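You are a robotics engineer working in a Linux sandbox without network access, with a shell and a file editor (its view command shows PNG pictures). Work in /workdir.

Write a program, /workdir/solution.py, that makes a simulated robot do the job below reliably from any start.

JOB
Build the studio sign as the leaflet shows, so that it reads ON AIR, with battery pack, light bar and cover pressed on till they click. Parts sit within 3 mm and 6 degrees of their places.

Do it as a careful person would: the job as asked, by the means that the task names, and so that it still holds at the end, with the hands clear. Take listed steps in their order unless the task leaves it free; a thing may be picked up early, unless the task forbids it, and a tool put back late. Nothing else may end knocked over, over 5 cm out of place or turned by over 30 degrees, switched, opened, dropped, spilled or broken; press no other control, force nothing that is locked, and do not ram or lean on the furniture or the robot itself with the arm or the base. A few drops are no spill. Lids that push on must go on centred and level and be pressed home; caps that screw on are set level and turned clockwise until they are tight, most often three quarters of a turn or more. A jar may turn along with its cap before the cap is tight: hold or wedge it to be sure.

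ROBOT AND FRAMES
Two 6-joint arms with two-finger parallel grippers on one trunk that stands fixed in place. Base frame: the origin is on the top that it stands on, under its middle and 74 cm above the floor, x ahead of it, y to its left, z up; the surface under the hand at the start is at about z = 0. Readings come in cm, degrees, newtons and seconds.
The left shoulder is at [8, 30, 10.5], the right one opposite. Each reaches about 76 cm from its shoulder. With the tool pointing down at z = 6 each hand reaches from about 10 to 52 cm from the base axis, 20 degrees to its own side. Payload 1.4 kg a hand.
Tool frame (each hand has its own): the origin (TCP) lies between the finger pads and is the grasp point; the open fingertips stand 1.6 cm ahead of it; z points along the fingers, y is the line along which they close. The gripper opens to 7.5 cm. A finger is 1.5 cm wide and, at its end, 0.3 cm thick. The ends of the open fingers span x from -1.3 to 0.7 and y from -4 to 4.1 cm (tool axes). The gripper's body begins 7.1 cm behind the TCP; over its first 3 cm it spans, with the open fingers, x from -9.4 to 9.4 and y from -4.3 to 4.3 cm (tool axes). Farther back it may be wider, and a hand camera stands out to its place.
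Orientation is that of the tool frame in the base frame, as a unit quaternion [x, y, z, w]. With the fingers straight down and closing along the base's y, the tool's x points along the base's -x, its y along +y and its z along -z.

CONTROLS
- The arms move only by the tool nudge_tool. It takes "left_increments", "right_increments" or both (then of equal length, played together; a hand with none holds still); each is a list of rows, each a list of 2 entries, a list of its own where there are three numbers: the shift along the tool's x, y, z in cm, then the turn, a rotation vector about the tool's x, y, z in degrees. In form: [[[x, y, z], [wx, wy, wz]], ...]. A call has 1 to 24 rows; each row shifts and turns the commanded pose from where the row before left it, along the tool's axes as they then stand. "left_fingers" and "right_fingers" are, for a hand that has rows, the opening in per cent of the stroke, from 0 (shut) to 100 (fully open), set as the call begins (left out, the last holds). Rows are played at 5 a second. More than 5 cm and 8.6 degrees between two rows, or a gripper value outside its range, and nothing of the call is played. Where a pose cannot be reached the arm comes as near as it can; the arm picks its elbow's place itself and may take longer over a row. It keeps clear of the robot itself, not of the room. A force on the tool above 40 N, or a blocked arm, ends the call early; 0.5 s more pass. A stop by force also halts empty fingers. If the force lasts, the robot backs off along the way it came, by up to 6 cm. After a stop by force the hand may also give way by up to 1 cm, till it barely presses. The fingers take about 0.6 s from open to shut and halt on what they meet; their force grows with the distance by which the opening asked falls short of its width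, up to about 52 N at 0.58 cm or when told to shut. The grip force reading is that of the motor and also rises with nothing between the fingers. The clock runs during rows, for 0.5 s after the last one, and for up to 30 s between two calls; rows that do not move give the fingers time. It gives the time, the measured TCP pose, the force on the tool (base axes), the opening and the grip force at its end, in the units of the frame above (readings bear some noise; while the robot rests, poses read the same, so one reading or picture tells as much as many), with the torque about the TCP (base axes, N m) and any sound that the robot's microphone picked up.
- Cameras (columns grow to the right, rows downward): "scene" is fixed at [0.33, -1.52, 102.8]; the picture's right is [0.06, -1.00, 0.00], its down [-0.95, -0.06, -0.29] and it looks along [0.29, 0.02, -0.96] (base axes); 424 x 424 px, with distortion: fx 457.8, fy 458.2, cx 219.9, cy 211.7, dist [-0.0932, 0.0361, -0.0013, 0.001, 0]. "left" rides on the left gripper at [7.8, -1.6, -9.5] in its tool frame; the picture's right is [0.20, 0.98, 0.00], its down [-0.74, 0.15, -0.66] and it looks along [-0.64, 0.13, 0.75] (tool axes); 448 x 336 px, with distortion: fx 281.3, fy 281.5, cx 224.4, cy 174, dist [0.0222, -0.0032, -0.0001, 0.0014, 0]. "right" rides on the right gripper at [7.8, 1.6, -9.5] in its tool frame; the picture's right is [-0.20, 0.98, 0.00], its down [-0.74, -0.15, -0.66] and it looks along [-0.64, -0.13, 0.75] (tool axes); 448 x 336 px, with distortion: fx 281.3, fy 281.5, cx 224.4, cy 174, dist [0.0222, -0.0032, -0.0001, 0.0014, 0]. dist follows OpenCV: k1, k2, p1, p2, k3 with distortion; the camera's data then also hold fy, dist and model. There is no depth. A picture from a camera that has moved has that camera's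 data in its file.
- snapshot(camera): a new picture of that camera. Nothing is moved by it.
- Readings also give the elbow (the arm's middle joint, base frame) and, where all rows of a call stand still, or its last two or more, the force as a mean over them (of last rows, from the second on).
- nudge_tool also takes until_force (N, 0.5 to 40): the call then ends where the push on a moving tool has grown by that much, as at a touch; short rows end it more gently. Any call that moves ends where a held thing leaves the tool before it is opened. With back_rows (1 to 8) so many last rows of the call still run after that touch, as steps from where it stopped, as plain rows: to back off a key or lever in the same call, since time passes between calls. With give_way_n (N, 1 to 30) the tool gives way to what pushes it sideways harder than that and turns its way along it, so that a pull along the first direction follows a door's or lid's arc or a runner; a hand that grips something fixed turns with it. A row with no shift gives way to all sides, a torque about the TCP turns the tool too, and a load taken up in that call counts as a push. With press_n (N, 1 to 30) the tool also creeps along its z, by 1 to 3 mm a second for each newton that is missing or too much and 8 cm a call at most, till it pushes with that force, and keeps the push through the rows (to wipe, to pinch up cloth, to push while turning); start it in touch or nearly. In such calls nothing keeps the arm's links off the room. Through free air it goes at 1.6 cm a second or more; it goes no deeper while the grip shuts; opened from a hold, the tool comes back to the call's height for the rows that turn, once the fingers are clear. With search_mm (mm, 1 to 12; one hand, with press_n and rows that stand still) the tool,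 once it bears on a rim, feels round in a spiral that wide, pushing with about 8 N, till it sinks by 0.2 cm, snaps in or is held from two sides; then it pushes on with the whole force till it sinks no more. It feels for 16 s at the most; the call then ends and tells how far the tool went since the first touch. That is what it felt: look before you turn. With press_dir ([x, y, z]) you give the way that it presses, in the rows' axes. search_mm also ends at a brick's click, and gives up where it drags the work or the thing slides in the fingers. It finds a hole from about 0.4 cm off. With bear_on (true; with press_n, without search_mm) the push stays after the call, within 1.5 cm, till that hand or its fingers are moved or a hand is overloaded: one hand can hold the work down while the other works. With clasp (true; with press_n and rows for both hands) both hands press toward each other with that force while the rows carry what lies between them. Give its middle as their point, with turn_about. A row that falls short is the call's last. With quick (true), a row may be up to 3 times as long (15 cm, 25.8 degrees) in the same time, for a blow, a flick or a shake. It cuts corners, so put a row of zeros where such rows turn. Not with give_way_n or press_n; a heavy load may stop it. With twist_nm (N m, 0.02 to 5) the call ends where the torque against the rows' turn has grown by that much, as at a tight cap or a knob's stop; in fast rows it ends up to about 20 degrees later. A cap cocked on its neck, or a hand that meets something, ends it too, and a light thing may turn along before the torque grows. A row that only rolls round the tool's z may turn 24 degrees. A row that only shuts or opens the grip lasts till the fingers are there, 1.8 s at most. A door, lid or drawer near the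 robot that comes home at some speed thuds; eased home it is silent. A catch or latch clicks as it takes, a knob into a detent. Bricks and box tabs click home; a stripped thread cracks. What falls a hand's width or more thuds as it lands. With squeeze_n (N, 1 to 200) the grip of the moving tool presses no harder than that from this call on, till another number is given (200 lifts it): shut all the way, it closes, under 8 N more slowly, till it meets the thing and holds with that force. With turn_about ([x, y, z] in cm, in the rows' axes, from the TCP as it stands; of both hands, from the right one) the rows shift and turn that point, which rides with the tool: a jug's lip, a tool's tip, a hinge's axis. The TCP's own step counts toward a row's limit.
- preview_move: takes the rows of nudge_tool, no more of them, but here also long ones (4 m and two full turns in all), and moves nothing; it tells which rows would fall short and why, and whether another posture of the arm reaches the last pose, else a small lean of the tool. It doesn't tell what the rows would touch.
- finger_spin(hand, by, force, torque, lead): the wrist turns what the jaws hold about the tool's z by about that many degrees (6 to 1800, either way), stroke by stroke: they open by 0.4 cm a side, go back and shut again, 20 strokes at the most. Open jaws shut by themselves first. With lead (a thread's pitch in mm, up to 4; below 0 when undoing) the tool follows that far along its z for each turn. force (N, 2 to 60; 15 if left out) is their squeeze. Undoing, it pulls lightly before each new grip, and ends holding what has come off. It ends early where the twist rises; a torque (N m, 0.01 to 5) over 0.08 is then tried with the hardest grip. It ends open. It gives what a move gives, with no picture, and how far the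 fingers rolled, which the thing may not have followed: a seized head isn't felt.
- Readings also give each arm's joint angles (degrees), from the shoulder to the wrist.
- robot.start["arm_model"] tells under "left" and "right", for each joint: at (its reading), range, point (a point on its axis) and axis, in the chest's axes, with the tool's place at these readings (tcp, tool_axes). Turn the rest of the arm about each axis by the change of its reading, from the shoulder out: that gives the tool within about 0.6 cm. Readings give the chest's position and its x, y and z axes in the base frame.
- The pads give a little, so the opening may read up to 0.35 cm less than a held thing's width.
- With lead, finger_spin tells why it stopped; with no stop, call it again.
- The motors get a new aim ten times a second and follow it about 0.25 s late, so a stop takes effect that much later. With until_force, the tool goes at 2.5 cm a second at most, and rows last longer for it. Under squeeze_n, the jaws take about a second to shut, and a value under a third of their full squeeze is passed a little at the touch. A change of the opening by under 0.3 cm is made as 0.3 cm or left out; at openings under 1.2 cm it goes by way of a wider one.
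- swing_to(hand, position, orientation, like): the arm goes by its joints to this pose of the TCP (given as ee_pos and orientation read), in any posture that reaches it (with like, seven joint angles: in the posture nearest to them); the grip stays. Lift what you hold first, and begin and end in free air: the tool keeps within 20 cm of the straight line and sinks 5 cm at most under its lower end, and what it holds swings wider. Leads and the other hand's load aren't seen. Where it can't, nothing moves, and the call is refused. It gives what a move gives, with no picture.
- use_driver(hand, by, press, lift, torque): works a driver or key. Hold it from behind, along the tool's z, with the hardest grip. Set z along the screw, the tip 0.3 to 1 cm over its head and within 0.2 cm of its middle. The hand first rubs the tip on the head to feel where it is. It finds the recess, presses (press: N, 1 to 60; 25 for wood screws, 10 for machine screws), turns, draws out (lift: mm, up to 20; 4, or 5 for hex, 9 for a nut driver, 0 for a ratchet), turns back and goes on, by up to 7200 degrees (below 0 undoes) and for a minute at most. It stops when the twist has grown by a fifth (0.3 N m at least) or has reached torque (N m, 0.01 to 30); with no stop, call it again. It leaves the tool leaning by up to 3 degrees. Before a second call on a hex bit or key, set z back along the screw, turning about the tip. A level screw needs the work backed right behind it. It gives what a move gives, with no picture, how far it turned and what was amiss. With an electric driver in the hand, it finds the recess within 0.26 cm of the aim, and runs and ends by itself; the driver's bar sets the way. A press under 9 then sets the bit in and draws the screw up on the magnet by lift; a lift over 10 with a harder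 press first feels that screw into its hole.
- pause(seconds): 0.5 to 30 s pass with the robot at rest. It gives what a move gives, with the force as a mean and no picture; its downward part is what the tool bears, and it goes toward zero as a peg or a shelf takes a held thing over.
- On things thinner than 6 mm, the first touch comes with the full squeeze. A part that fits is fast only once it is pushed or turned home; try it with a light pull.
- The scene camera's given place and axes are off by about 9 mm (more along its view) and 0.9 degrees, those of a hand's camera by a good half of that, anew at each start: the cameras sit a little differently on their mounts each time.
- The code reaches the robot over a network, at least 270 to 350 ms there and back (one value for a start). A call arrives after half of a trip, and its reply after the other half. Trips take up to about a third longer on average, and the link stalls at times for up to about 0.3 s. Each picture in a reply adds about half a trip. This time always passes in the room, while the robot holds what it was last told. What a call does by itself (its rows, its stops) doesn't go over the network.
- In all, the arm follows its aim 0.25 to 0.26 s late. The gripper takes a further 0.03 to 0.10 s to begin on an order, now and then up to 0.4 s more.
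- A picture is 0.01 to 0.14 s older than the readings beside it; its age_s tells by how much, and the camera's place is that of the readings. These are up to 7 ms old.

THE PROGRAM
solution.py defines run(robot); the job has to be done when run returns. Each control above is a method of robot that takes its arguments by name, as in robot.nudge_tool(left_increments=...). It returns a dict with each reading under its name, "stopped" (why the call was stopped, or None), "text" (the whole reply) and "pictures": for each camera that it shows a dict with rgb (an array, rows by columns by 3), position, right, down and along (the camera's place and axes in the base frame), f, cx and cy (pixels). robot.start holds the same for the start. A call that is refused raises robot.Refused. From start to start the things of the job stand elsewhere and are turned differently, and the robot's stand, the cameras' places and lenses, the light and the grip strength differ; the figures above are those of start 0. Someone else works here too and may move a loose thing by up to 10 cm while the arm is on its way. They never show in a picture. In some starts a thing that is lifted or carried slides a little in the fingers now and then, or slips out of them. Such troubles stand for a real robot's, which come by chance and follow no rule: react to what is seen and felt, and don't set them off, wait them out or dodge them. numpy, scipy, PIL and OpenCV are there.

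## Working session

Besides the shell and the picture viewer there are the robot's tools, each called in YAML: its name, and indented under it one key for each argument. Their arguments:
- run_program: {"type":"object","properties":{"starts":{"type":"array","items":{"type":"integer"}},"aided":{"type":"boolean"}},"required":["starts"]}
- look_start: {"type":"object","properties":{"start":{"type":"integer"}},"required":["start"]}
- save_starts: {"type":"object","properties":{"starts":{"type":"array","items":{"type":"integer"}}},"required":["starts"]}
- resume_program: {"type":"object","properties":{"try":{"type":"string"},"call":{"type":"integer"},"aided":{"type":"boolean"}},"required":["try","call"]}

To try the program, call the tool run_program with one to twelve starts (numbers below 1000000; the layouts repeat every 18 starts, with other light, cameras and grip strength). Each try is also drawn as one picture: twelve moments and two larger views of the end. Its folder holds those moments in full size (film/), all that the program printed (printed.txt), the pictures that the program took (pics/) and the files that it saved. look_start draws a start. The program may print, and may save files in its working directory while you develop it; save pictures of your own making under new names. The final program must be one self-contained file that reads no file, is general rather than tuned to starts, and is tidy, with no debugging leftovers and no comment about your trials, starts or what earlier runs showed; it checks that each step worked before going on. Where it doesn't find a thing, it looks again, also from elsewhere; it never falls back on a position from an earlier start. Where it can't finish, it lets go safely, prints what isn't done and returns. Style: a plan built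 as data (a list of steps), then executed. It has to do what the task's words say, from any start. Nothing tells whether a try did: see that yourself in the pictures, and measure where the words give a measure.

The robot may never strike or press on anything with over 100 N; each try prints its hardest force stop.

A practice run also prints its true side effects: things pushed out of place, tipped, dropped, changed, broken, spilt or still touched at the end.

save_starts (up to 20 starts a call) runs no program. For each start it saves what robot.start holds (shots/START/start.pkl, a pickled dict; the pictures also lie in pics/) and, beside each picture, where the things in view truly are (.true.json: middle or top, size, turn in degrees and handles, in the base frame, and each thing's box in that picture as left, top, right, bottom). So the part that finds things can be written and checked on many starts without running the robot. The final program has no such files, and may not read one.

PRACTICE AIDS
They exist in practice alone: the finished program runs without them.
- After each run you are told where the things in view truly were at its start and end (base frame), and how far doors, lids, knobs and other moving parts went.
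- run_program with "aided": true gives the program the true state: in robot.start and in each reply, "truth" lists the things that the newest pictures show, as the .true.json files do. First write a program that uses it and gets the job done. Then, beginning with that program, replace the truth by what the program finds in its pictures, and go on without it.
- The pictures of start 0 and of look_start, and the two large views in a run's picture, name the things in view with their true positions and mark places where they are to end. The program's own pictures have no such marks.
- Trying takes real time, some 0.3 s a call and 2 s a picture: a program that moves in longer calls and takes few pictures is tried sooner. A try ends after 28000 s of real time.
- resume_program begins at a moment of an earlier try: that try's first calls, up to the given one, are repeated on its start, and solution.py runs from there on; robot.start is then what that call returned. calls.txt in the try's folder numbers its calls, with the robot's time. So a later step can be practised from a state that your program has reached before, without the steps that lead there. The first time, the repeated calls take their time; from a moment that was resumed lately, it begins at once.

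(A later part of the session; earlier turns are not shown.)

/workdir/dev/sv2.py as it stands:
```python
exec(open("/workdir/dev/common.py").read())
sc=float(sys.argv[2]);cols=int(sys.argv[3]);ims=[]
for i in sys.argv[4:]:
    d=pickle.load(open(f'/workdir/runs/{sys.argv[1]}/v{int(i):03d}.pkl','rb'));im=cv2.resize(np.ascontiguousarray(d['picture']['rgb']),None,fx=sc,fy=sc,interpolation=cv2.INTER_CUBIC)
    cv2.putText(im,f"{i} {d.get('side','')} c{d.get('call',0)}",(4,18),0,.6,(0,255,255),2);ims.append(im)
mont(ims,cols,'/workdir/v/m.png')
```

View /workdir/v/m.png

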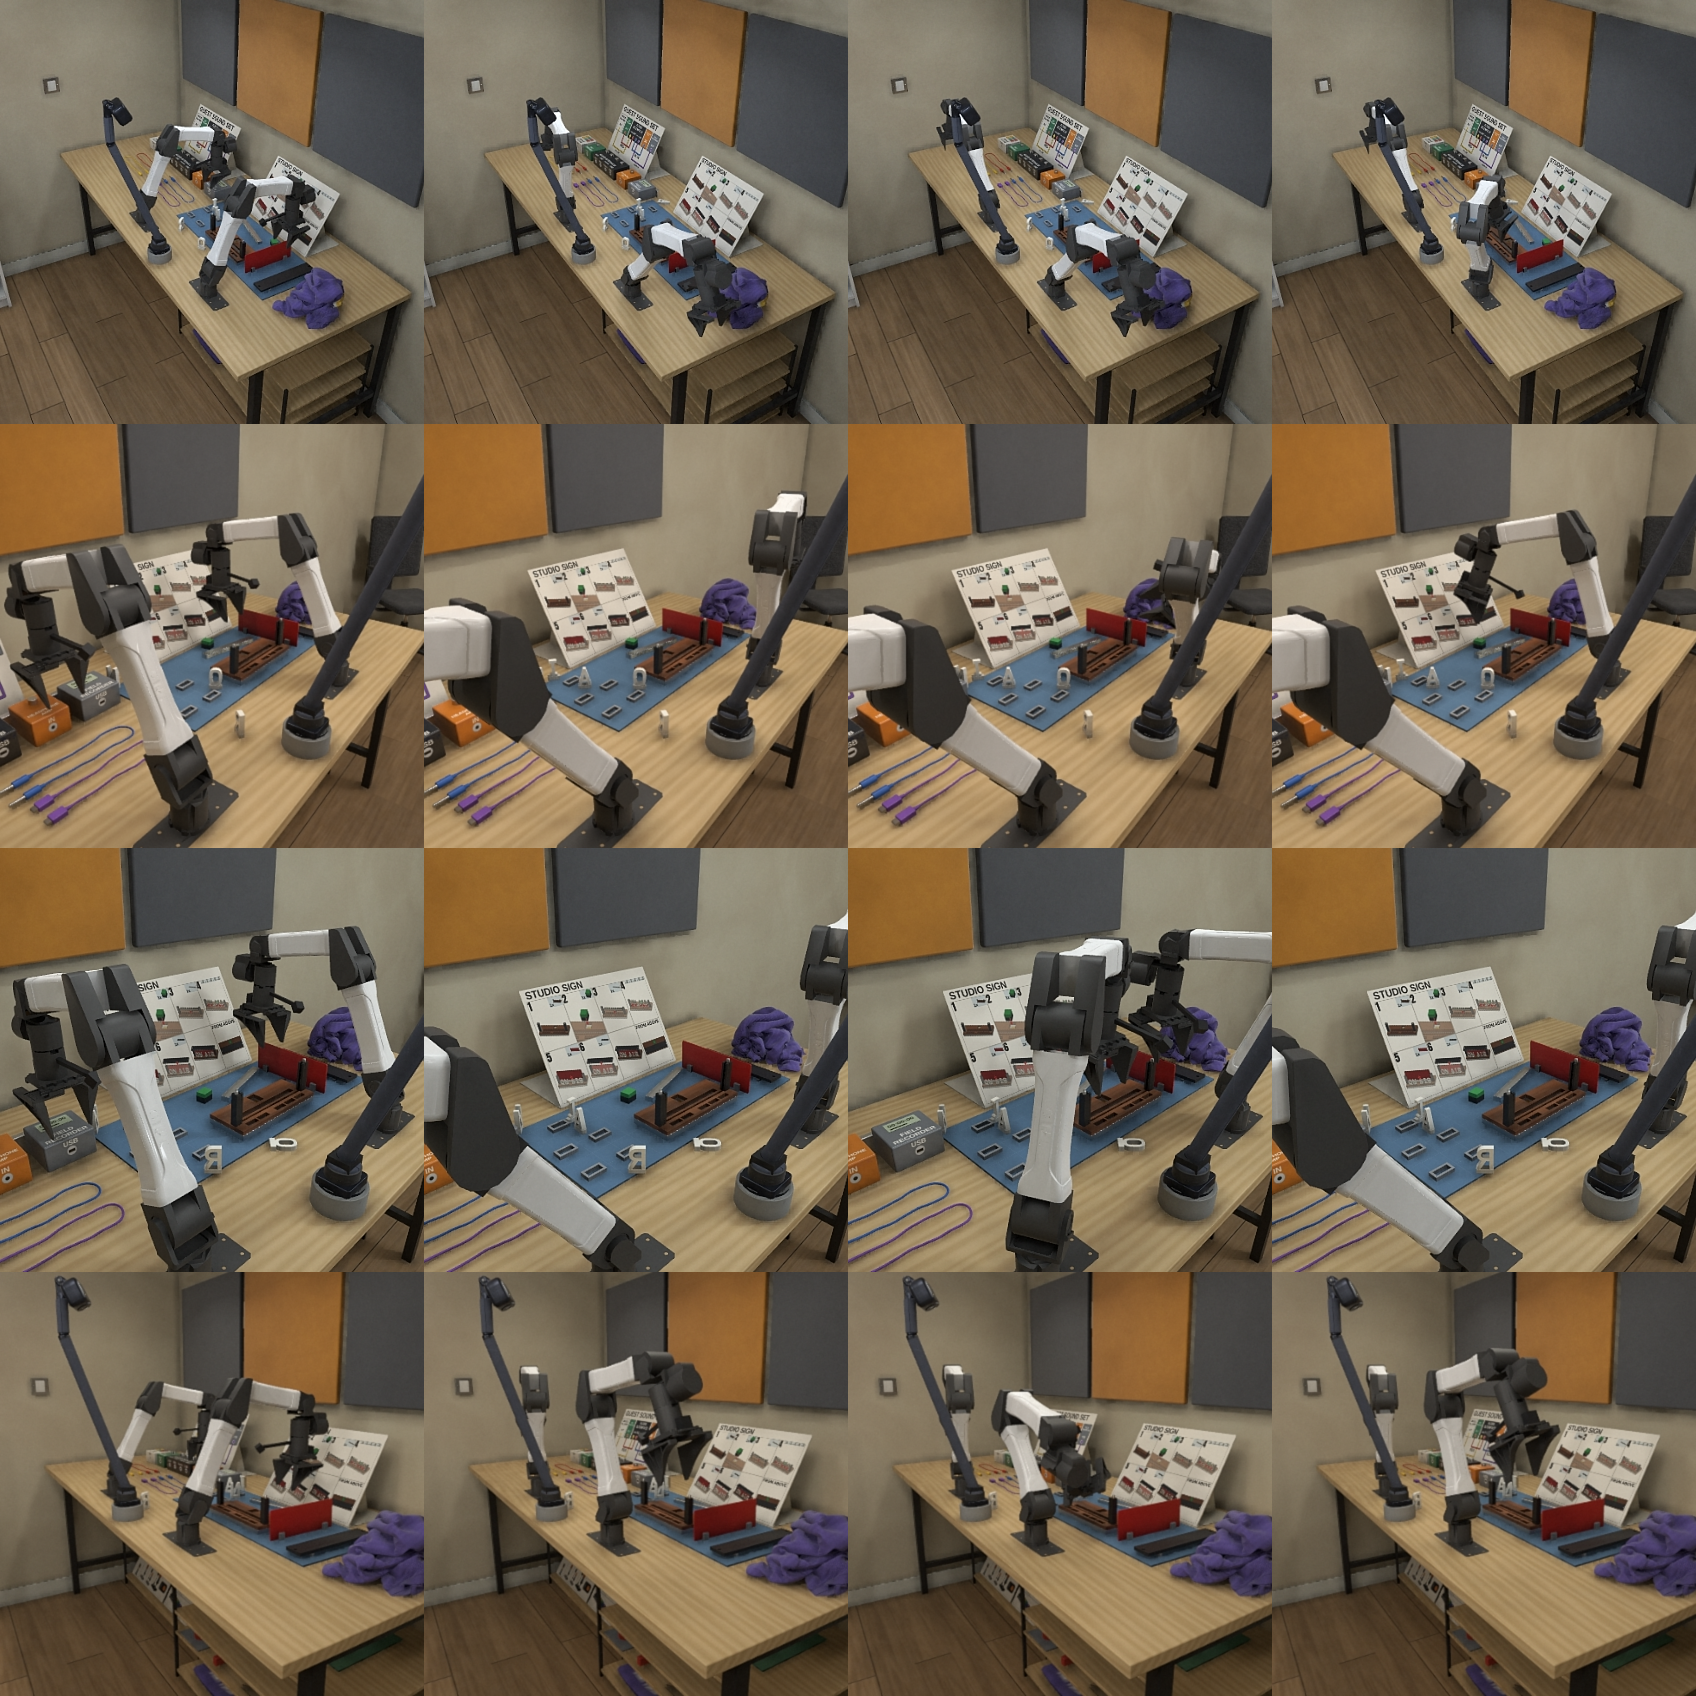

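```bash
cd /workdir && awk '/== fit letter A/{f=1} f' runs/048_start551/log.txt | grep -v "push\|seat at" | head -120 | cut -c1-210
```

```text
v105 == fit letter A call 417 t None cpu 160
v106  pick right seat 3.2 1.15 [-0.26  0.   -0.97] 1030.8
v107    sight 0.77 | A up[ 0.01 -0.    1.  ] m12.8 e0.73 c0.99 s1.00 [-0.09 -0.28  0.19 -0.23  0.48 -0.92] truth[ 0.11  0.11 -0.2 ] y46 t0
v107   closed 1.15 1.04 [-0.09  0.07  0.11 -0.76 -0.05  0.38]
v107  move right seat 1.7 [-0.26  0.   -0.97] 1047.1
v108   hold 0.75 fit 0.53 [ 0.49  0.05  0.17 -0.16  1.57  0.22] truth[0.04 0.65 0.31] y90 t2
v109   narrow 0.47 wide 0.43
v109   hold 0.72 fit 0.47 [-0.07  0.01  0.   -0.05 -0.23 -0.11] truth[0.12 0.57 0.35] y91 t2
v109      dip [-0. -0.] [ 0.05 -0.04 -0.3   0.05 -0.04 -0.28]
v109      dip [-0.06 -0.  ] [ 0.13 -0.02 -0.35  0.13 -0.02 -0.36]
v109      dip [-0.12 -0.  ] [-0.23  0.02 -0.38 -0.23  0.01 -0.36]
v109      dip [-0.    0.06] [-0.02  0.16 -0.29 -0.02  0.18 -0.3 ]
v109      dip [-0.06 -0.06] [-0.06  0.06 -0.35 -0.06  0.05 -0.35]
v109      dip [-0.06 -0.12] [ 0.01 -0.1  -0.37  0.01 -0.11 -0.38]
v109      dip [0.12 0.12] [ 0.04  0.12 -0.3   0.04  0.12 -0.29]
v109      dip [-0.06 -0.18] [ 0.   -0.11 -0.35  0.   -0.13 -0.36]
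v109   entered False 1135.8 truth[0.02 0.5  1.01] y91 t2
v111   narrow 0.45 wide 0.45
v111   hold 0.74 0.55 fit 0.45 [ 0.23 -0.09  1.59  0.25  1.09 -0.29] truth[0.01 0.28 1.98] y91 t3
v113   narrow 0.39 wide 0.43
v113   hold 0.75 0.55 fit 0.39 [-0.  0.  0.  0.  0.  0.] truth[0.07 0.24 2.  ] y90 t3
v113      dip [-0. -0.] [ 0.21 -0.08 -0.64  0.21 -0.08 -0.65]
v113   entered True 1160.6 truth[-0.07 -0.    2.21] y90 t3
v115   hold 0.74 0.52 fit 0.53 [ 0.41  0.15  0.13 -0.53  0.84  0.51] truth[0.19 0.61 2.23] y90 t4
v115    height -0.56 apart 1.21 truth[-0.48 -0.    1.62] y90 t4
v117   narrow 0.35 wide 0.34
v117   hold 0.74 0.55 fit 0.35 [-0.  0.  0.  0.  0.  0.] truth[0.28 0.64 2.17] y90 t4
v118   narrow 0.44 wide 0.52
v118   hold 0.64 fit 0.44 [-1.47 -0.14 -0.18  0.63 -6.03 -0.23] truth[-0.18 -0.34  1.53] y61 t4
v118   down [-0.03  0.03 -0.11  0.23  0.22 -0.39]
v118 fit letter A: the letter A was not held as planned
v118 == fit letter A call 487 t 1197.8 cpu 171
v119   gone | A up[0. 0. 1.] m-12.8 e0.00 c-0.86 s1.00 truth[-3.2  -5.5  -1.78] y-120 t106
v120    inspect right 0.74 [-19.    25.5    2.88] | A up[ 0.96 -0.   -0.26] m-9.0 e0.01 c-1.00 s0.38 | A up[-0.    1.   -0.01] m-9.2 e0.01 c-1.00 s0.29 f0.07
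v122    inspect right 0.81 [-22.5   20.01   1.14] | A up[ 0.97  0.   -0.26] m1.9 e0.73 c-0.21 s1.00 | A up[ 0.    1.   -0.01] m-2.4 e0.29 c-0.09 s1.00 f0.81
v124    inspect right 0.63 [-22.22  19.84   1.14] | A up[ 0.97  0.02 -0.26] m6.7 e0.76 c0.10 s1.00 | A up[ 0.96  0.   -0.26] m1.4 e0.28 c0.25 s0.97 f0.66
v125    inspect right 0.64 [-22.22  19.84   1.14] | A up[ 0.97  0.   -0.26] m1.7 e0.69 c-0.21 s1.00 | A up[ 0.96  0.   -0.26] m-2.4 e0.20 c-0.19 s1.00 f0.71
v126    inspect right 0.77 [-19.    25.5    2.88] | A up[ 0.96  0.   -0.26] m-8.0 e0.01 c-1.00 s0.33 | A up[ 0.    1.   -0.01] m-8.2 e0.03 c-1.00 s0.26 f0.09
v128    inspect right 0.71 [-21.72  19.89   1.14] | A up[ 0.96  0.04 -0.28] m1.0 e0.75 c-0.22 s1.00 | A up[ 0.96  0.   -0.26] m-1.6 e0.22 c-0.15 s1.00 f0.81
v129    inspect right 0.66 [-21.61  20.14   1.14] | A up[ 0.97  0.02 -0.24] m6.6 e0.80 c0.06 s1.00 | A up[-0.    1.   -0.01] m-0.6 e0.27 c0.12 s1.00 f0.63
v130    inspect right 0.70 [-21.61  20.14   1.14] | A up[ 0.97  0.01 -0.26] m-2.3 e0.38 c-0.21 s1.00 | A up[ 0.96 -0.07 -0.27] m-2.3 e0.45 c-0.13 s1.00 f0.01
v135    inspect right 0.65 [-22.1   20.07   1.14] | A up[ 0.97  0.01 -0.23] m5.1 e0.76 c0.05 s1.00 | A up[ 0.96 -0.   -0.26] m-0.5 e0.22 c0.16 s1.00 f0.65
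v136    inspect right 0.88 [-22.1   20.07   1.14] | A up[ 0.96  0.02 -0.27] m0.5 e0.70 c-0.24 s1.00 | A up[ 0.96 -0.   -0.26] m-2.8 e0.19 c-0.05 s1.00 f0.72
v161 fit letter A: the letter A is nowhere to be seen
v161 == fit letter A call 576 t None cpu 200
v164    inspect left 0.64 [-22.25  20.11   1.14] | A up[ 0.97  0.   -0.26] m7.8 e0.69 c0.24 s1.00 | A up[ 0.    1.   -0.01] m2.9 e0.32 c0.39 s1.00 f0.52
v165    inspect right 0.59 [-22.25  20.11   1.14] | A up[ 0.97  0.   -0.26] m2.3 e0.75 c-0.21 s1.00 | A up[ 0.96  0.   -0.26] m-2.4 e0.23 c-0.17 s1.00 f0.83
v167    inspect left 0.68 [-22.24  19.85   1.14] | A up[ 0.96  0.   -0.26] m7.7 e0.72 c0.22 s1.00 | A up[ 0.97  0.   -0.26] m4.2 e0.39 c0.42 s1.00 f0.54
v168    inspect right 0.77 [-22.24  19.85   1.14] | A up[ 0.97  0.   -0.26] m1.0 e0.73 c-0.26 s1.00 | A up[ 0.96 -0.   -0.26] m-3.0 e0.33 c-0.11 s1.00 f0.82
v169    inspect right 0.77 [-19.    25.5    2.88] | A up[ 0.96 -0.   -0.26] m-8.0 e0.01 c-1.00 s0.36 | A up[ 0.96 -0.   -0.26] m-8.0 e0.02 c-1.00 s0.34 f0.03
v171    inspect right 0.78 [-22.32  19.88   1.14] | A up[ 0.97  0.   -0.26] m1.7 e0.75 c-0.24 s1.00 | A up[ 0.96 -0.03 -0.29] m-2.0 e0.47 c-0.13 s1.00 f0.82
v172    inspect right 0.83 [-22.09  20.35   1.14] | A up[ 0.94  0.04 -0.35] m-1.7 e0.48 c-0.16 s1.00 | A up[ 0.    1.   -0.01] m-2.4 e0.27 c-0.07 s1.00 f0.42
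v177    inspect right 0.65 [-22.1   20.03   1.14] | A up[ 0.97  0.02 -0.25] m6.4 e0.78 c0.07 s1.00 | A up[-0.    1.   -0.01] m-0.6 e0.29 c0.10 s1.00 f0.66
v178    inspect right 0.88 [-22.1   20.03   1.14] | A up[ 0.98 -0.02 -0.21] m0.5 e0.69 c-0.23 s1.00 | A up[ 0.96 -0.   -0.26] m-3.5 e0.17 c-0.11 s1.00 f0.75
v203 fit letter A: the letter A is nowhere to be seen
v203 == fit letter A call 666 t None cpu 228
v206    inspect left 0.57 [-22.25  20.11   1.14] | A up[ 0.96 -0.   -0.27] m13.1 e0.70 c0.64 s1.00 | A up[ 0.96  0.   -0.26] m7.8 e0.44 c0.74 s1.00 f0.49
v206   found letter A credit 1.00 truth[0.16 0.42 0.02] y-120 t106
v206  pick left hand over 11.5 1.15 [-0.87  0.    0.5 ] 1676.0
v207    sight 0.72 | A up[ 0.96 -0.02 -0.26] m5.4 e0.51 c0.56 s1.00 [ 0.01  0.29 -0.04 -0.48 -0.69  0.64] truth[0.15 0.12 0.06] y-120 t106
v208    sight 0.72 | A up[ 0.96 -0.04 -0.27] m4.2 e0.50 c0.44 s1.00 [ 0.11  0.25  0.05 -0.26 -1.1   0.83] truth[ 0.04 -0.13  0.01] y-120 t106
v209    sight 0.68 | A up[ 0.96 -0.02 -0.27] m4.8 e0.48 c0.56 s1.00 [ 0.15 -0.31  0.07  0.46  0.5   4.17] truth[-0.11  0.18 -0.06] y-120 t106
v209   closed 1.15 1.12 [ 0.08 -0.04 -0.01 -0.44 -0.05 -0.3 ]
v209  move left hand over 9.4 [-0.87  0.    0.5 ] 1697.8
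v210   hold 0.80 fit 0.69 [-0.11 -0.03  0.16  0.18  1.6   0.  ] truth[-0.04  0.06  0.01] y86 t80
v211   hand-over 0.70 fit 0.75 [-0.12  0.16  0.02 -0.55  1.6   0.44] truth[ 0.18 -0.1   0.  ] y87 t80
v211   closed 1.15 1.04 [-0.08 -0.15  0.06  0.36 -0.25  1.32]
v211  move right seat 1.7 [-0.26  0.   -0.97] 1715.4
v212   hold 0.77 fit 0.51 [ 0.4   0.04 -0.18 -0.32  2.46 -0.13] truth[0.06 0.23 0.01] y-89 t1
v213   hold 0.74 fit 0.50 [ 0.07 -0.02 -0.02 -0.07  0.69 -0.04] truth[0.04 0.23 0.01] y-89 t4
v213      dip [-0. -0.] [-0.   -0.05 -0.05 -0.   -0.06 -0.05]
v213      dip [-0.    0.06] [-0.05  0.24  0.08 -0.05  0.24  0.08]
v213      dip [-0. -0.] [ 0.    0.01 -0.07  0.    0.01 -0.07]
v213      dip [ 0.12 -0.  ] [ 0.09 -0.   -0.08  0.09 -0.01 -0.08]
v213      dip [-0.12 -0.06] [-0.08 -0.08 -0.09 -0.08 -0.1  -0.1 ]
v213      dip [-0.18 -0.  ] [-0.21 -0.08 -0.09 -0.21 -0.07 -0.1 ]
v213      dip [ 0.18 -0.  ] [0.06 0.13 0.04 0.06 0.14 0.06]
v213      dip [ 0.12 -0.12] [ 0.2  -0.05 -0.05  0.2  -0.05 -0.05]
v213   entered False 1807.3 truth[0.02 0.4  0.92] y-90 t5
v215   hold 0.74 0.60 fit 0.56 [-0.29  0.01  0.06 -0.04 -3.1   0.07] truth[ 0.09  0.08 -0.07] y-90 t5
v217   hold 0.77 0.58 fit 0.60 [-0.1   0.02 -0.    0.19 -0.88  0.2 ] truth[ 0.06  0.08 -0.1 ] y-90 t1
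v217      dip [-0. -0.] [-0.11  0.11  0.1  -0.11  0.11  0.12]
v217      dip [-0.   -0.06] [ 0.03 -0.03 -0.65  0.03 -0.03 -0.64]
v217   entered True 1829.2 truth[0.02 0.1  0.21] y-90 t0
v219   hold 0.78 0.57 fit 0.59 [-0.07  0.01  0.29  0.01 -0.67  0.09] truth[0.11 0.02 0.19] y-90 t0
v219    height -0.16 apart 0.24 truth[0.02 0.1  0.01] y-90 t0
v220   confirm right 0.75 | A up[-0.  0.  1.] m5.6 e0.62 c0.91 s0.87 [-0.03  0.07  0.13  0.25 -0.19  0.1 ] apart 0.16 truth[0.02 0.1  0.01] y-90 t0
v220 == check letter O call 750 t None cpu 240
v221   confirm right 0.71 | O up[-0.01 -0.02  1.  ] m9.0 e0.71 c1.00 s0.88 [  -0.      0.01    0.13    1.79   -0.51 -179.96] apart 0.20 truth[0.02 0.1  0.01] y-90 t0
v222 == check letter N call 756 t None cpu 242
v223   confirm right 0.64 | N up[0. 0. 1.] m10.1 e0.77 c1.00 s0.89 | N up[0.   0.01 1.  ] m2.5 e0.50 c0.22 s0.86 [-0.03 -0.    0.09 -0.01 -0.16 -0.06] apart 0.11 truth[ 0.02 -0.    0.01] y-90 t0
v224 == check letter R call 759 t None cpu 243
v225   confirm right 0.67 | R up[0.   0.01 1.  ] m7.3 e0.73 c1.00 s0.94 | R up[0.01 0.04 1.  ] m0.9 e0.36 c0.79 s0.89 [-0.   -0.04  0.16 -0.16 -0.72 -0.14] apart 0.19 truth[ 0.02 -0.    0.01] y-90 t0
v226 == check letter I call 762 t None cpu 244
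v227   confirm right 0.79 | I up[-0.    0.01  1.  ] m3.2 e0.58 c0.67 s0.92 [-0.01  0.02  0.13  0.01 -0.34 -0.1 ] apart 0.14 truth[0.02 0.1  0.02] y-90 t0
v228 == check letter A call 765 t None cpu 245
v229   confirm right 0.76 | A up[ 0.   -0.01  1.  ] m6.4 e0.70 c0.80 s0.90 [  0.01   0.03   0.14  -1.13  -0.16 179.95] apart 0.16 truth[0.02 0.1  0.01] y-90 t0
v230 == fit red panel call 768 t None cpu 246
v231  pick right seat 10.5 0.4 [ 0.26  0.   -0.97] 1885.0
v232    sight 0.94 | panel up[ 0.   -0.07  1.  ] m8.0 e0.69 c0.57 s0.48 [-0.01  0.17 -0.02 -0.5   0.07 -0.2 ] truth[0.01 0.04 0.02] y0 t4
v232   closed 0.4 0.32 [-0.16  0.03  0.04  0.2  -0.52 -0.1 ]
v232  move right seat 9.1 [ 0.26  0.   -0.97] 1900.6
v234   hold 0.77 0.60 fit 0.72 [-0.12 -0.02 -0.21 -0.08 -0.22 -0.34] truth[ 0.08  0.14 -0.25] y90 t9
v236   hold 0.77 0.60 fit 0.71 [-0.05 -0.   -0.05  0.02 -0.29  0.1 ] truth[ 0.01  0.14 -0.22] y90 t10
v236      hover [-0.23  0.05  0.48 -0.1   0.07  2.93]
v236      touch [-0.32  0.19  0.02 -0.18  0.2   2.46]
v236      rub 0 [-0.4   0.13 -0.4  -0.26  0.04  2.15] w 0.40 F 3.0 [0. 0. 0. 0. 0. 0.]
v236      rub 0 [-0.25  0.3  -0.75 -0.06 -0.12  2.2 ] w 0.37 F 3.6 [ 0.13 -0.03  0.    0.13  0.    0.  ]
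v236      hover [-0.03  0.19 -1.17  0.06  0.31  0.8 ]
v236      touch [ 0.2   0.16 -1.14  0.23  0.21 -0.05]
v236      rub 1 [ 0.32  0.12 -1.16  0.34  0.11 -0.29] w 0.40 F 1.9 [0. 0. 0. 0. 0. 0.]
v236      rub 1 [ 0.34  0.08 -1.26  0.35  0.3  -0.72] w 0.53 F 2.3 [0.   0.   0.   0.   0.13 0.  ]
v236   entered True 1938.2 truth[ 0.22 -0.1   7.35] y90 t2
v236    lower 5.5 5.64
v236    lower 3 3.15
v236    lower 1.5 1.60
v236    lower -0.3 0.26
v237   confirm right 0.73 | panel up[ 0. -0.  1.] m22.2 e0.52 c0.90 s0.73 [   0.01    0.02   -0.06    0.4     0.28 -179.96] apart 0.10 truth[0.02 0.1  0.05] y90 t0
v237 == fit cover call 806 t None cpu 252
v238  pick right seat 4.1 5.4 [ 0.  0. -1.] 1965.0
```

```bash
cd /workdir && awk '/== fit letter O/{f=1} /== fit letter N/{f=0} f' runs/048_start562/log.txt | grep -v "push\|seat at" | head -60 | cut -c1-250; cat src/l_skills.py src/m_seat.py
```

```text
v068 == fit letter O call 258 t 736.7 cpu 139
v069  pick right hand over 15.8 3.3 [ 0.   -0.97 -0.26] 648.2
v070    sight 0.73 | O up[ 0.01  1.   -0.  ] m24.6 e0.86 c0.98 s1.00 [-0.05 -0.01  0.03 -0.55 -0.19 -0.35] truth[ 0.14  0.1  -0.01] y136 t91
v071    sight 0.74 | O up[0.01 1.   0.  ] m25.2 e0.84 c0.99 s1.00 [-0.02 -0.01  0.02 -0.36 -0.01  0.15] truth[ 0.16  0.1  -0.04] y136 t91
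v071 fit letter O: something is in the way of the right hand
v071 == fit letter O call 272 t 770.4 cpu 141
v073    inspect right 0.74 [-18.16   7.4    0.64] | O up[ 0.    1.   -0.01] m24.3 e0.82 c0.99 s1.00 | R up[-0.  1. -0.] m14.4 e0.50 c0.66 s1.00 f0.90
v073   found letter O credit 1.00 truth[0.1  0.09 0.  ] y136 t91
v073  pick right hand over 17.8 3.3 [ 0.   -0.97 -0.26] 775.2
v074    sight 0.73 | O up[ 0.01  1.   -0.  ] m25.1 e0.85 c0.99 s1.00 [-0.07 -0.02  0.03 -0.58 -0.19  0.11] truth[ 0.17  0.11 -0.03] y136 t91
v074   closed 3.3 3.24 [-0.1   0.12 -0.27  5.1   0.08 -0.47]
v074  move right hand over 9.4 [ 0.   -0.97 -0.26] 797.1
v075   narrow 0.47 wide 0.46
v075   hold 0.77 fit 0.47 [-0.21 -0.07 -0.19 -0.12  0.78 -0.48] truth[ 0.05  0.14 -0.22] y39 t42
v076   hand-over 0.78 fit 0.69 [ 0.15  0.39  0.22  1.6  -2.36 -3.5 ] truth[ 0.12 -0.27 -0.32] y39 t42
v077   hand-over 0.75 fit 0.66 [-0.02 -0.    0.03  0.25 -0.29 -0.26] truth[ 0.14 -0.26 -0.35] y39 t42
v077   closed 1.15 1.04 [-0.05 -0.01  0.01 -0.17 -1.    0.14]
v077  move left seat 2.8 [ 0.  0. -1.] 825.3
v078   hold 0.75 fit 0.77 [0.03 0.   0.23 0.08 0.97 0.13] truth[ 0.11 -0.06 -0.15] y90 t2
v079   hold 0.78 fit 0.78 [ 0.02  0.01 -0.   -0.09  0.33  0.08] truth[ 0.04 -0.01 -0.17] y90 t2
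v079      dip [-0. -0.] [ 0.13  0.05 -0.56  0.13  0.05 -0.57]
v079   entered True 847.7 truth[ 0.12 -0.1   0.42] y90 t1
v080   hold 0.77 fit 0.70 [ 0.02 -0.01  0.01  0.13  0.26 -0.12] truth[ 0.03 -0.05 -0.16] y90 t1
v080    height 0.18 apart 0.19 truth[0.02 0.   0.01] y90 t1
v081   confirm left 0.71 | O up[0.   0.02 1.  ] m10.2 e0.74 c1.00 s0.88 [ 0.04  0.    0.1  -0.21 -1.04 -0.12] apart 0.14 truth[0.12 0.   0.01] y90 t0


# ---------------------------------------------------------------- handling the parts

TIPS = np.array([(-0.15, -1, 1.6), (-0.15, 1, 1.6), (0, 0, -1.0)])
IN_OTHER_HAND = np.diag([0.5, 0.5, 0.5, 1.5, 1.5, 1.5]) ** 2
TRANSFERS, HOLD_SEEN = 6, 0.41


def underside(part):
    return part.shape.corners[::2]


class Hands:
    """Picks parts up, passes them on and puts them down."""

    def __init__(self, world, eyes, finder, planner):
        self.world, self.eyes, self.finder, self.planner = world, eyes, finder, planner

    def held(self, arm):
        """The present hold as an option for the planner."""
        grasp = copy.copy(arm.grasp)
        grasp.T = inv(arm.hold)
        return Option(0, arm, grasp)

    def watcher(self, arm, place):
        """Takes the other hand to where it sees the held part come down on a place; None if it cannot get there."""
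        part = arm.part
        keep_clear = [b for h in (0, part.depth + 3) for b in arm.boxes(arm.joints(arm.tool_for(shift(0, 0, h) @ place)))]
        low = apply(shift(0, 0, part.depth + 0.5) @ place, underside(part))
        points = np.vstack([low, (low + low.mean(0)) / 2, low + (0, 0, part.shape.high[2] / 2)])
        return self.eyes.go_to_see([self.world.other(arm)], points, 26 if part.long else 20,
                                   lambda sight: 10 * (np.abs(sight @ place[:3, 1]) - 0.7) ** 2 + 10 * (sight[:, 2] + 0.55) ** 2,
                                   [part], keep_clear)

    def check_hold(self, arm, slack, watcher=None):
        """Looks how the part sits in the hand; tells whether it is clearly seen there."""
        part, views = arm.part, [self.eyes.look(eye) for eye in (arm, watcher) if eye]
        if part.tall and not watcher:
            views.append(self.eyes.scene())
        h0 = arm.hold  #DBG
        hold, fit = self.eyes.measure_held(arm, views, slack)
        if fit < 0.5:
            wider = self.eyes.measure_held(arm, views, slack + 0.4)
            print('  narrow %.2f wide %.2f' % (fit, wider[1]))  #DBG
            if wider[1] > max(0.58, fit + 0.2):
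                hold, fit = wider
        if fit > HOLD_SEEN:
            arm.hold = hold
        print('  hold', ' '.join('%.2f' % v.fit for v in views), 'fit %.2f' % fit, untwist(arm.hold @ inv(h0), h0[:3, 3]), off_truth(part, arm.pose() @ arm.hold))  #DBG
        if part.lamps is not None and fit > 0.45:
            lit = glow(views[0], part, arm.pose() @ arm.hold, self.eyes.occluders([part]))
            print('  glow', lit)  #DBG
            if lit < -0.8:
                arm.hold, arm.grasp = arm.hold @ part.upside_down, copy.copy(arm.grasp)
                arm.grasp.T = part.upside_down @ arm.grasp.T
                raise Trouble(f"the {part.name} is held the wrong way up")
        return fit > HOLD_SEEN

    def grip(self, part, option, sight):
        """Lines the open hand up with the part as sight finds it in a view, closes in and shuts the fingers on it."""
        arm, grasp = option.arm, option.grasp
        for _ in range(3):
            place = sight(self.eyes.look(arm))
            tools = self.planner.ways_in(part, grasp, place, option.lean)
            if np.linalg.norm((apply(inv(tools[-1]) @ arm.pose(), FINGERTIP) - FINGERTIP)[:2]) < 0.35:
                break
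            arm.slide(tools[-1])
        for goal, step in ((tools[1], 0.7), (tools[0], 0.35)):
            arm.slide(goal, step=step)
            if (inv(goal) @ arm.pose())[2, 3] < -0.8:
                grasp.cost += 1.5
                arm.relax()
                arm.slide(tools[-1])
                raise Trouble(f"something is in the way of the {arm.side} hand")
        arm.settle(tools[0], TIPS, 0.15, 2)
        arm.fingers(0)
        print('  closed', grasp.width, arm.opening, untwist(inv(grasp.T) @ inv(place) @ arm.pose(), FINGERTIP))  #DBG
        if not max(-0.45, -0.6 * grasp.width) < arm.opening - grasp.width < 0.2:
            grasp.cost += 1.5
            arm.fingers(min(STROKE, max(arm.opening, grasp.width) + RELEASE_GAP))
            arm.slide(tools[-1])
            raise Trouble(f"the fingers missed the {part.name}")
        arm.part, arm.grasp, arm.hold = part, grasp, grasp.between_pads(inv(arm.pose()) @ place)

    def open_at(self, option, part, place, opening, make_way=2):
        """Takes a hand to where its approach to a part begins."""
        arm = option.arm
        if opening < arm.opening:
            arm.fingers(opening)
        self.world.travel(arm, arm.joints(self.planner.ways_in(part, option.grasp, place, option.lean)[-1]), make_way)
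        if opening > arm.opening + 0.2:
            arm.fingers(opening)

    def pick_up(self, part, option):
        self.open_at(option, part, part.pose, option.opening)
        try:
            self.grip(part, option, lambda view: self.finder.sight(part, view))
        finally:
            part.doubt = None
        option.arm.slide(shift(0, 0, LIFT) @ option.arm.pose(), step=0.5)

    def let_go(self, arm):
        part, grasp = arm.part, self.held(arm).grasp
        part.pose, part.doubt, arm.part = arm.pose() @ arm.hold, LEVEL + PROPPED / 4, None
        arm.fingers(min(STROKE, grasp.width + RELEASE_GAP))
        arm.slide(arm.pose() @ shift(0, 0, -stand_off(part, grasp)), step=0.5)

    def set_down(self, arm, place):
        part = arm.part
        self.world.travel(arm, arm.joints(arm.tool_for(shift(0, 0, LIFT) @ place)))
        self.check_hold(arm, 0.4)
        arm.slide(arm.tool_for(shift(0, 0, 0.8) @ place))
        arm.slide(arm.tool_for(shift(0, 0, -0.2) @ place), step=0.2, touching=True)
        print('  down', untwist(arm.pose() @ arm.hold @ inv(place), place[:3, 3]))  #DBG
        self.let_go(arm)
        part.pose = place

    def put_aside(self, arm):
        """Sets the held part down wherever there is room for it."""
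        part, grasp = arm.part, self.held(arm).grasp
        self.planner.survey()
        obstacles = self.world.obstacles([part])
        places = self.planner.spots(part, min(ATTITUDES, key=lambda R: R[2] @ grasp.T[:3, 2]))
        strains = self.planner.strain(arm, (places @ grasp.T)[:, None])
        for place in places[np.argsort(strains)[:60]]:
            if np.isfinite(self.planner.put(arm, part, grasp, place, LIFT, obstacles)):
                return self.set_down(arm, place)
        raise Trouble(f"there is no room to put the {part.name} down")

    def hand_over(self, giver, place, option):
        part, sightings = giver.part, []

        def sight(view):
            expected, doubt = (sightings[-1], IN_OTHER_HAND / 4) if sightings else (giver.pose() @ giver.hold, IN_OTHER_HAND)
            doubt = doubt + sum(self.world.calibration.uncertainty(arm.side, arm.q, apply(expected, part.middle))
                                for arm in (giver, option.arm))
            seen, fit = self.eyes.fit_part(part, expected, [view], doubt)
            print('  hand-over %.2f fit %.2f' % (view.fit, fit), untwist(seen @ inv(expected), apply(seen, part.middle)), off_truth(part, seen))  #DBG
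            if fit > 0.45:
                sightings.append(seen)
            if not sightings:
                raise Trouble(f"the {part.name} is not clearly seen in the {giver.side} hand")
            return sightings[-1]

        self.world.travel(giver, giver.joints(giver.tool_for(place)))
        self.check_hold(giver, 0.4)
        self.open_at(option, part, giver.pose() @ giver.hold, min(STROKE, option.grasp.width + APPROACH_GAP), 0)
        self.grip(part, option, sight)
        self.let_go(giver)

    def bring(self, part):
        """Takes the part, by as many transfers as it needs, into a hand that can seat it; gives that hand and the seat."""
        for _ in range(TRANSFERS):
            if not self.world.holder(part):
                picks = self.planner.picks(part, part.pose, part.grasps)
                move = self.planner.next_move(part, picks)
                print(' pick', move.arm.side, move.move, round(move.cost, 1), move.grasp.width, move.grasp.T[:3, 2], move.arm.reply['t'])  #DBG
                self.pick_up(part, next(pick for pick in picks if (pick.arm, pick.grasp) == (move.arm, move.grasp)))
            arm = self.world.holder(part)
            move = self.planner.next_move(part, [self.held(arm)] + [Option(15, arm, arm.grasp)] * part.tall)
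            print(' move', arm.side, move.move, round(move.cost, 1), arm.grasp.T[:3, 2], arm.reply['t'])  #DBG
            if move.move == "seat":
                return arm, move.seat
            if move.move == "set down":
                self.set_down(arm, move.place)
            else:
                self.hand_over(arm, move.place, move.taker)
        raise Trouble(f"the {part.name} could not be brought to its place")


# ---------------------------------------------------------------- fitting the parts into the sign

HOVER, ENTERED, CAPTURE, FLEX = 0.5, 0.6, 0.12, 0.017
DIPS, ENTRIES = 8, 3
PRESSES, POKES = (15, 21, 26), (20, 27, 33)
REACHES = (0.25, 0.3, 0.35, 0.4, 0.45, 0.5, 0.55, 0.6)
ZIGZAG = [reach * (-1) ** k * Y for k, reach in enumerate(REACHES)]
STAR = [reach * rot(Z, 153 * k) @ Y for k, reach in enumerate(np.repeat(REACHES[:5], 2))]


def wiggle(force):
    """A push straight down that sways round a little, to help a part down its lead-in."""
    return [-Z * force * 0.6] + [force * (0.3 * rot(Z, turn) @ X - Z) for turn in range(0, 576, 72)] + [-Z * force]


def captured(landings, holes, blur):
    return 1 / (1 + np.exp(np.minimum(30, (cdist(landings, holes, "chebyshev") - CAPTURE) / blur)))


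class Opening:
    """The opening for a held part. Both ends of the part's underside are given as offsets from its rim, the first end first."""

    def __init__(self, arm, seat, end):
        self.arm, half = arm, arm.part.shape.high[0]
        self.turn = np.eye(4) if end > 0 else HALF_TURN
        self.rim = shift(0, 0, arm.part.depth) @ seat @ self.turn
        self.marks = np.array([(half, 0, 0), (-half, 0, 0)])

    def point(self, end):
        return apply(self.arm.hold @ self.turn, self.marks[end])

    def ends(self):
        return apply(inv(self.rim) @ self.arm.pose() @ self.arm.hold @ self.turn, self.marks) - self.marks

    def tool(self, ends):
        first, second = self.marks + ends
        along = unit(first - second)
        across = unit(np.cross(Z, along))
        place = pose(np.column_stack([along, across, np.cross(along, across)]), (first + second) / 2)
        return self.arm.tool_for(self.rim @ place @ self.turn)

    def sinks(self):
        """Tells whether a short part has gone in; one that stands in the lead-in is helped by a push."""
        depth = -self.ends()[:, 2].mean()
        for force, least in ((5, -1), (10, -0.08)):
            if least < depth < 0.45:
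                self.arm.push(self.arm.hold[:3, 3], wiggle(force))
                depth = -self.ends()[:, 2].mean() - FLEX * force
                print('       push', force, '%.2f' % depth)  #DBG
        return depth > 0.35

    def dip(self):
        """Dips a short part onto the rim, each time where the opening is now most likely to be, until it goes in."""
        holes = lattice(*[np.arange(-0.6, 0.61, 0.06)] * 2, [0])
        chances, correction = np.exp(-0.5 * (holes ** 2).sum(1) / 0.16 ** 2), np.zeros(3)
        for _ in range(DIPS):
            aim = holes[(captured(holes, holes, 0.05) @ chances).argmax()]
            self.arm.slide(*[self.tool(aim + correction + h * Z) for h in (1.0, 0.7, -0.65)], step=0.3, touching=True)
            landing = self.ends().mean(0) * (1, 1, 0)
            print('     dip', aim[:2], self.ends().ravel())  #DBG
            if self.sinks():
                return np.abs(self.ends().mean(0)[:2]).max() < 0.7
            chances *= 1 - 0.7 * captured([landing], holes, 0.03)[0]
            correction = np.clip(correction - 0.6 * (landing - aim), -0.5, 0.5)
            self.arm.relax()
        return False

    def rub(self, hover, end, strokes, holding=(0, 0, 0)):
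        """Bears on the rim with one end of a long part and rubs about until it sinks in; gives how deep it is then.

        Meanwhile the first end can be kept where it is by a holding force.
        """
        arm, point = self.arm, self.point(end)
        give = arm.give(point)
        against_drift = np.clip(np.linalg.solve(give[:2, :2], give[:2, 2]), -0.25, 0.25) * (not end)
        weight, steady = arm.bias_for(point, [*against_drift, -1]), arm.bias_for(self.point(0), self.rim[:3, :3] @ holding)
        most = min(5, 2 / give[2, 2], (40 if arm.part.tall else 28) / np.linalg.norm(arm.pose()[:2, :3] @ point))
        force, windup, trim, searched = min(3, most, 0.75 / give[2, 2]), 0.4, np.zeros((2, 3)), (strokes is STAR, 1, 0)
        aim = hover - np.outer((not end, 1), Z) * (hover[end, 2] + 0.1)
        arm.slide(self.tool(hover), step=0.25, touching=True)
        print('     hover', self.ends().ravel())  #DBG
        arm.slide(self.tool(hover), start=self.tool(hover), bias=steady)
        arm.slide(self.tool(aim), start=self.tool(hover), step=0.2, bias=steady)
        print('     touch', self.ends().ravel())  #DBG
        arm.slide(self.tool(aim), start=self.tool(aim), bias=steady + weight * force)
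        for stroke in [*strokes, None]:
            depth, miss = -self.ends()[end, 2], self.ends() - aim
            print('     rub', end, self.ends().ravel(), 'w %.2f F %.1f' % (windup, force), trim.ravel())  #DBG
            if abs(miss[end, 1]) > 0.95 or end and miss[0, 0] > 0.55:
                return -math.inf
            if depth > min(ENTERED, 0.55 * arm.part.depth) or stroke is None:
                return depth if abs(miss[end, 1]) < 0.6 else -math.inf
            if end:
                trim[:, 2] = np.maximum(-1, trim[:, 2] - 0.7 * np.maximum(0, miss[:, 2] - 0.3))
            elif strokes is ZIGZAG:
                trim[:, 0] = np.clip(trim[0, 0] - 0.5 * miss[0, 0], -0.5, 0.3)
            way = unit((stroke - miss[end]) * searched + 0.01 * stroke)
            goal, force = aim + trim, min(most, 1.2 * force)
            goal[end] += stroke + windup * way - max(0, depth) * Z
            arm.slide(self.tool(goal), step=0.22, bias=steady + weight * force)
            short = (stroke - (self.ends() - aim)[end]) * searched
            windup = np.clip(windup + 0.5 * short @ way, 0, 1.3)
            trim[end] += 0.5 * short


class Fitter:
    """Brings a held part into its opening and presses it home."""

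    def __init__(self, world, hands):
        self.world, self.hands = world, hands

    def height(self, arm, seat):
        """How far the highest corner of the held part's underside is above its seat."""
        return apply(arm.pose() @ arm.hold, underside(arm.part))[:, 2].max() - seat[2, 3]

    def enter(self, arm, seat, watcher):
        """Brings the part a little way into its opening: a short part at once, a long one end by end."""
        part = arm.part
        in_slot = part.long and not part.on_pins
        first = np.outer((HOVER, HOVER + 1.5 * part.long + 0.9 * part.tall), Z) - in_slot * (0.35 - 0.2 * part.tall) * X
        opening = max((Opening(arm, seat, end) for end in (1, -1)),
                      key=lambda o: min(4, leeway(arm.joints(o.tool(first)))) - np.linalg.norm(o.point(0)) / 10
                      - 10 * part.tall * arm.give(o.point(0))[2, 2])
        arm.slide(opening.tool(first + 0.5 * Z), step=0.5)
        self.hands.check_hold(arm, 0.15, watcher)
        if not part.long:
            return opening.dip()
        if opening.rub(first, 0, ZIGZAG if in_slot else STAR) < 0.4:
            return False
        found = opening.ends()[0] * (part.on_pins, 1, 0) + 0.1 * in_slot * X
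        second = found + np.outer((-min(1.2, 0.8 * part.depth), HOVER + 0.2), Z)
        if part.tall:
            return opening.rub(second, 1, ZIGZAG, 2 * X) > 0.4
        return opening.rub(second, 1, ZIGZAG, in_slot * X - 1.3 * Z) > 0.1

    def lower(self, arm, seat):
        """Runs a tall part down between its rails; tells whether it got to the bottom."""
        for level in (5.5, 3, 1.5, -0.3):
            arm.slide(arm.tool_for(shift(0, 0, level) @ seat), step=0.45, touching=True)
            print('   lower', level, '%.2f' % self.height(arm, seat))  #DBG
            if self.height(arm, seat) > max(level, 0) + 1.2:
                return False
        return True

    def press(self, arm, point, forces):
        """Presses down with a point (tool frame), harder each time, until there is a click."""
        for force in forces:
            if not arm.clicked:
                arm.push(point, [-Z * force * share for share in (0.7, 0.9, 1, 1)])
                print('   press', force, arm.clicked, apply(arm.pose(), point), arm.reply[arm.side + '_force'])  #DBG
                if arm.hitch:
                    break
        arm.relax()

    def press_home(self, arm, seat, watcher):
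        """Presses the held part down; tells whether it clicked or is seen to stand at the bottom of its opening."""
        part = arm.part
        if part.clicks:
            self.press(arm, arm.hold[:3, 3], PRESSES)
        else:
            for force in (5, 9):
                arm.push(arm.hold[:3, 3], wiggle(force))
                print('   seat push', force, '%.2f' % self.height(arm, seat))  #DBG
                if arm.hitch or self.height(arm, seat) < 0.2:
                    break
            arm.relax()
        if not (arm.clicked or part.tall):
            self.hands.check_hold(arm, 0.25, watcher)
            print('   height %.2f' % self.height(arm, seat), 'apart %.2f' % part.apart(arm.pose() @ arm.hold, seat), off_truth(part, seat))  #DBG
        return arm.clicked or (self.height(arm, seat) < 0.55 + 0.2 * part.tall
                               and (part.long or part.apart(arm.pose() @ arm.hold, seat) < 1.2))

    def insert(self, arm, seat, watcher):
        """One go at putting the held part in; tells whether it may be let go."""
        try:
            entered = self.enter(arm, seat, watcher) or arm.clicked
            print('  entered', entered, arm.reply['t'], off_truth(arm.part, seat))  #DBG
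            return entered and (not arm.part.tall or self.lower(arm, seat)) and self.press_home(arm, seat, watcher)
        except Trouble as trouble:
            print('  in insert:', trouble)  #DBG
            if arm.part is None:
                raise trouble
            return arm.clicked

    def seat(self, arm, seat):
        """Seats the held part and lets go of it. One that will not go in is lifted clear, and its grasp falls from favour."""
        part, watcher = arm.part, None
        self.world.travel(arm, arm.joints(arm.tool_for(shift(0, 0, part.depth + 2.5) @ seat)))
        arm.clicked = False
        for attempt in range(ENTRIES):
            if watcher is None and (attempt or part.needs_watching):
                watcher = self.hands.watcher(arm, seat)
            if not self.hands.check_hold(arm, 0.5, watcher):
                if attempt == 0:
                    continue
                if not part.tall:
                    self.hands.put_aside(arm)
                    raise Trouble(f"the {part.name} was not held as planned")
            nearly_home = arm.joints(arm.tool_for(shift(0, 0, 0.3) @ seat))
            if self.world.room(arm, nearly_home[None], arm.opening, [PLINTH] + HOLDERS)[0] < 0:
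                raise Trouble(f"the {part.name} sits too deep in the {arm.side} hand")
            if self.insert(arm, seat, watcher):
                part.seated = part.clicks and arm.clicked
                self.hands.let_go(arm)
                part.pose = seat
                return
            arm.slide(arm.tool_for(shift(0, 0, part.depth + 1.8 - self.height(arm, seat)) @ arm.pose() @ arm.hold), step=0.4)
        arm.grasp.cost += 7 * (not part.tall)
        raise Trouble(f"the {part.name} did not go into its place")

    def poke(self, part):
        """Presses a part that stands on its catch with the shut fingertips until it clicks."""
        planner, seat = self.hands.planner, part.seats[0]
        option = cheapest(planner.picks(part, seat, part.pokes, [(0, 0, 0)]))
        if option is None:
            raise Trouble(f"no hand can press on the {part.name}")
        arm, tools = option.arm, planner.ways_in(part, option.grasp, shift(0, 0, 0.2) @ seat)
        option.grasp.cost += 2
        self.hands.open_at(option, part, seat, 0)
        arm.slide(tools[2])
        self.hands.eyes.look(arm)
        arm.slide(tools[1], step=0.35)
        arm.settle(tools[1], FINGERTIP[None], 0.15, 2)
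        arm.clicked = False
        arm.slide(shift(0, 0, -0.2) @ tools[0], step=0.25, touching=True)
        print('  poke', arm.side, option.grasp.T[:3, 2], off_truth(part, seat))  #DBG
        self.press(arm, apply(inv(option.grasp.T), part.shape.high[2] * Z), POKES)
        part.seated, part.doubt = arm.clicked, None
        arm.slide(tools[-1])
        if not part.seated:
            raise Trouble(f"the {part.name} did not click")
```

```bash
cd /workdir && export OMP_NUM_THREADS=1 OPENBLAS_NUM_THREADS=1 && python3 dev/sv2.py 048_start551 1.3 3 107 108 109 110 111 118 122 124 206
```

```text
(no output)
```

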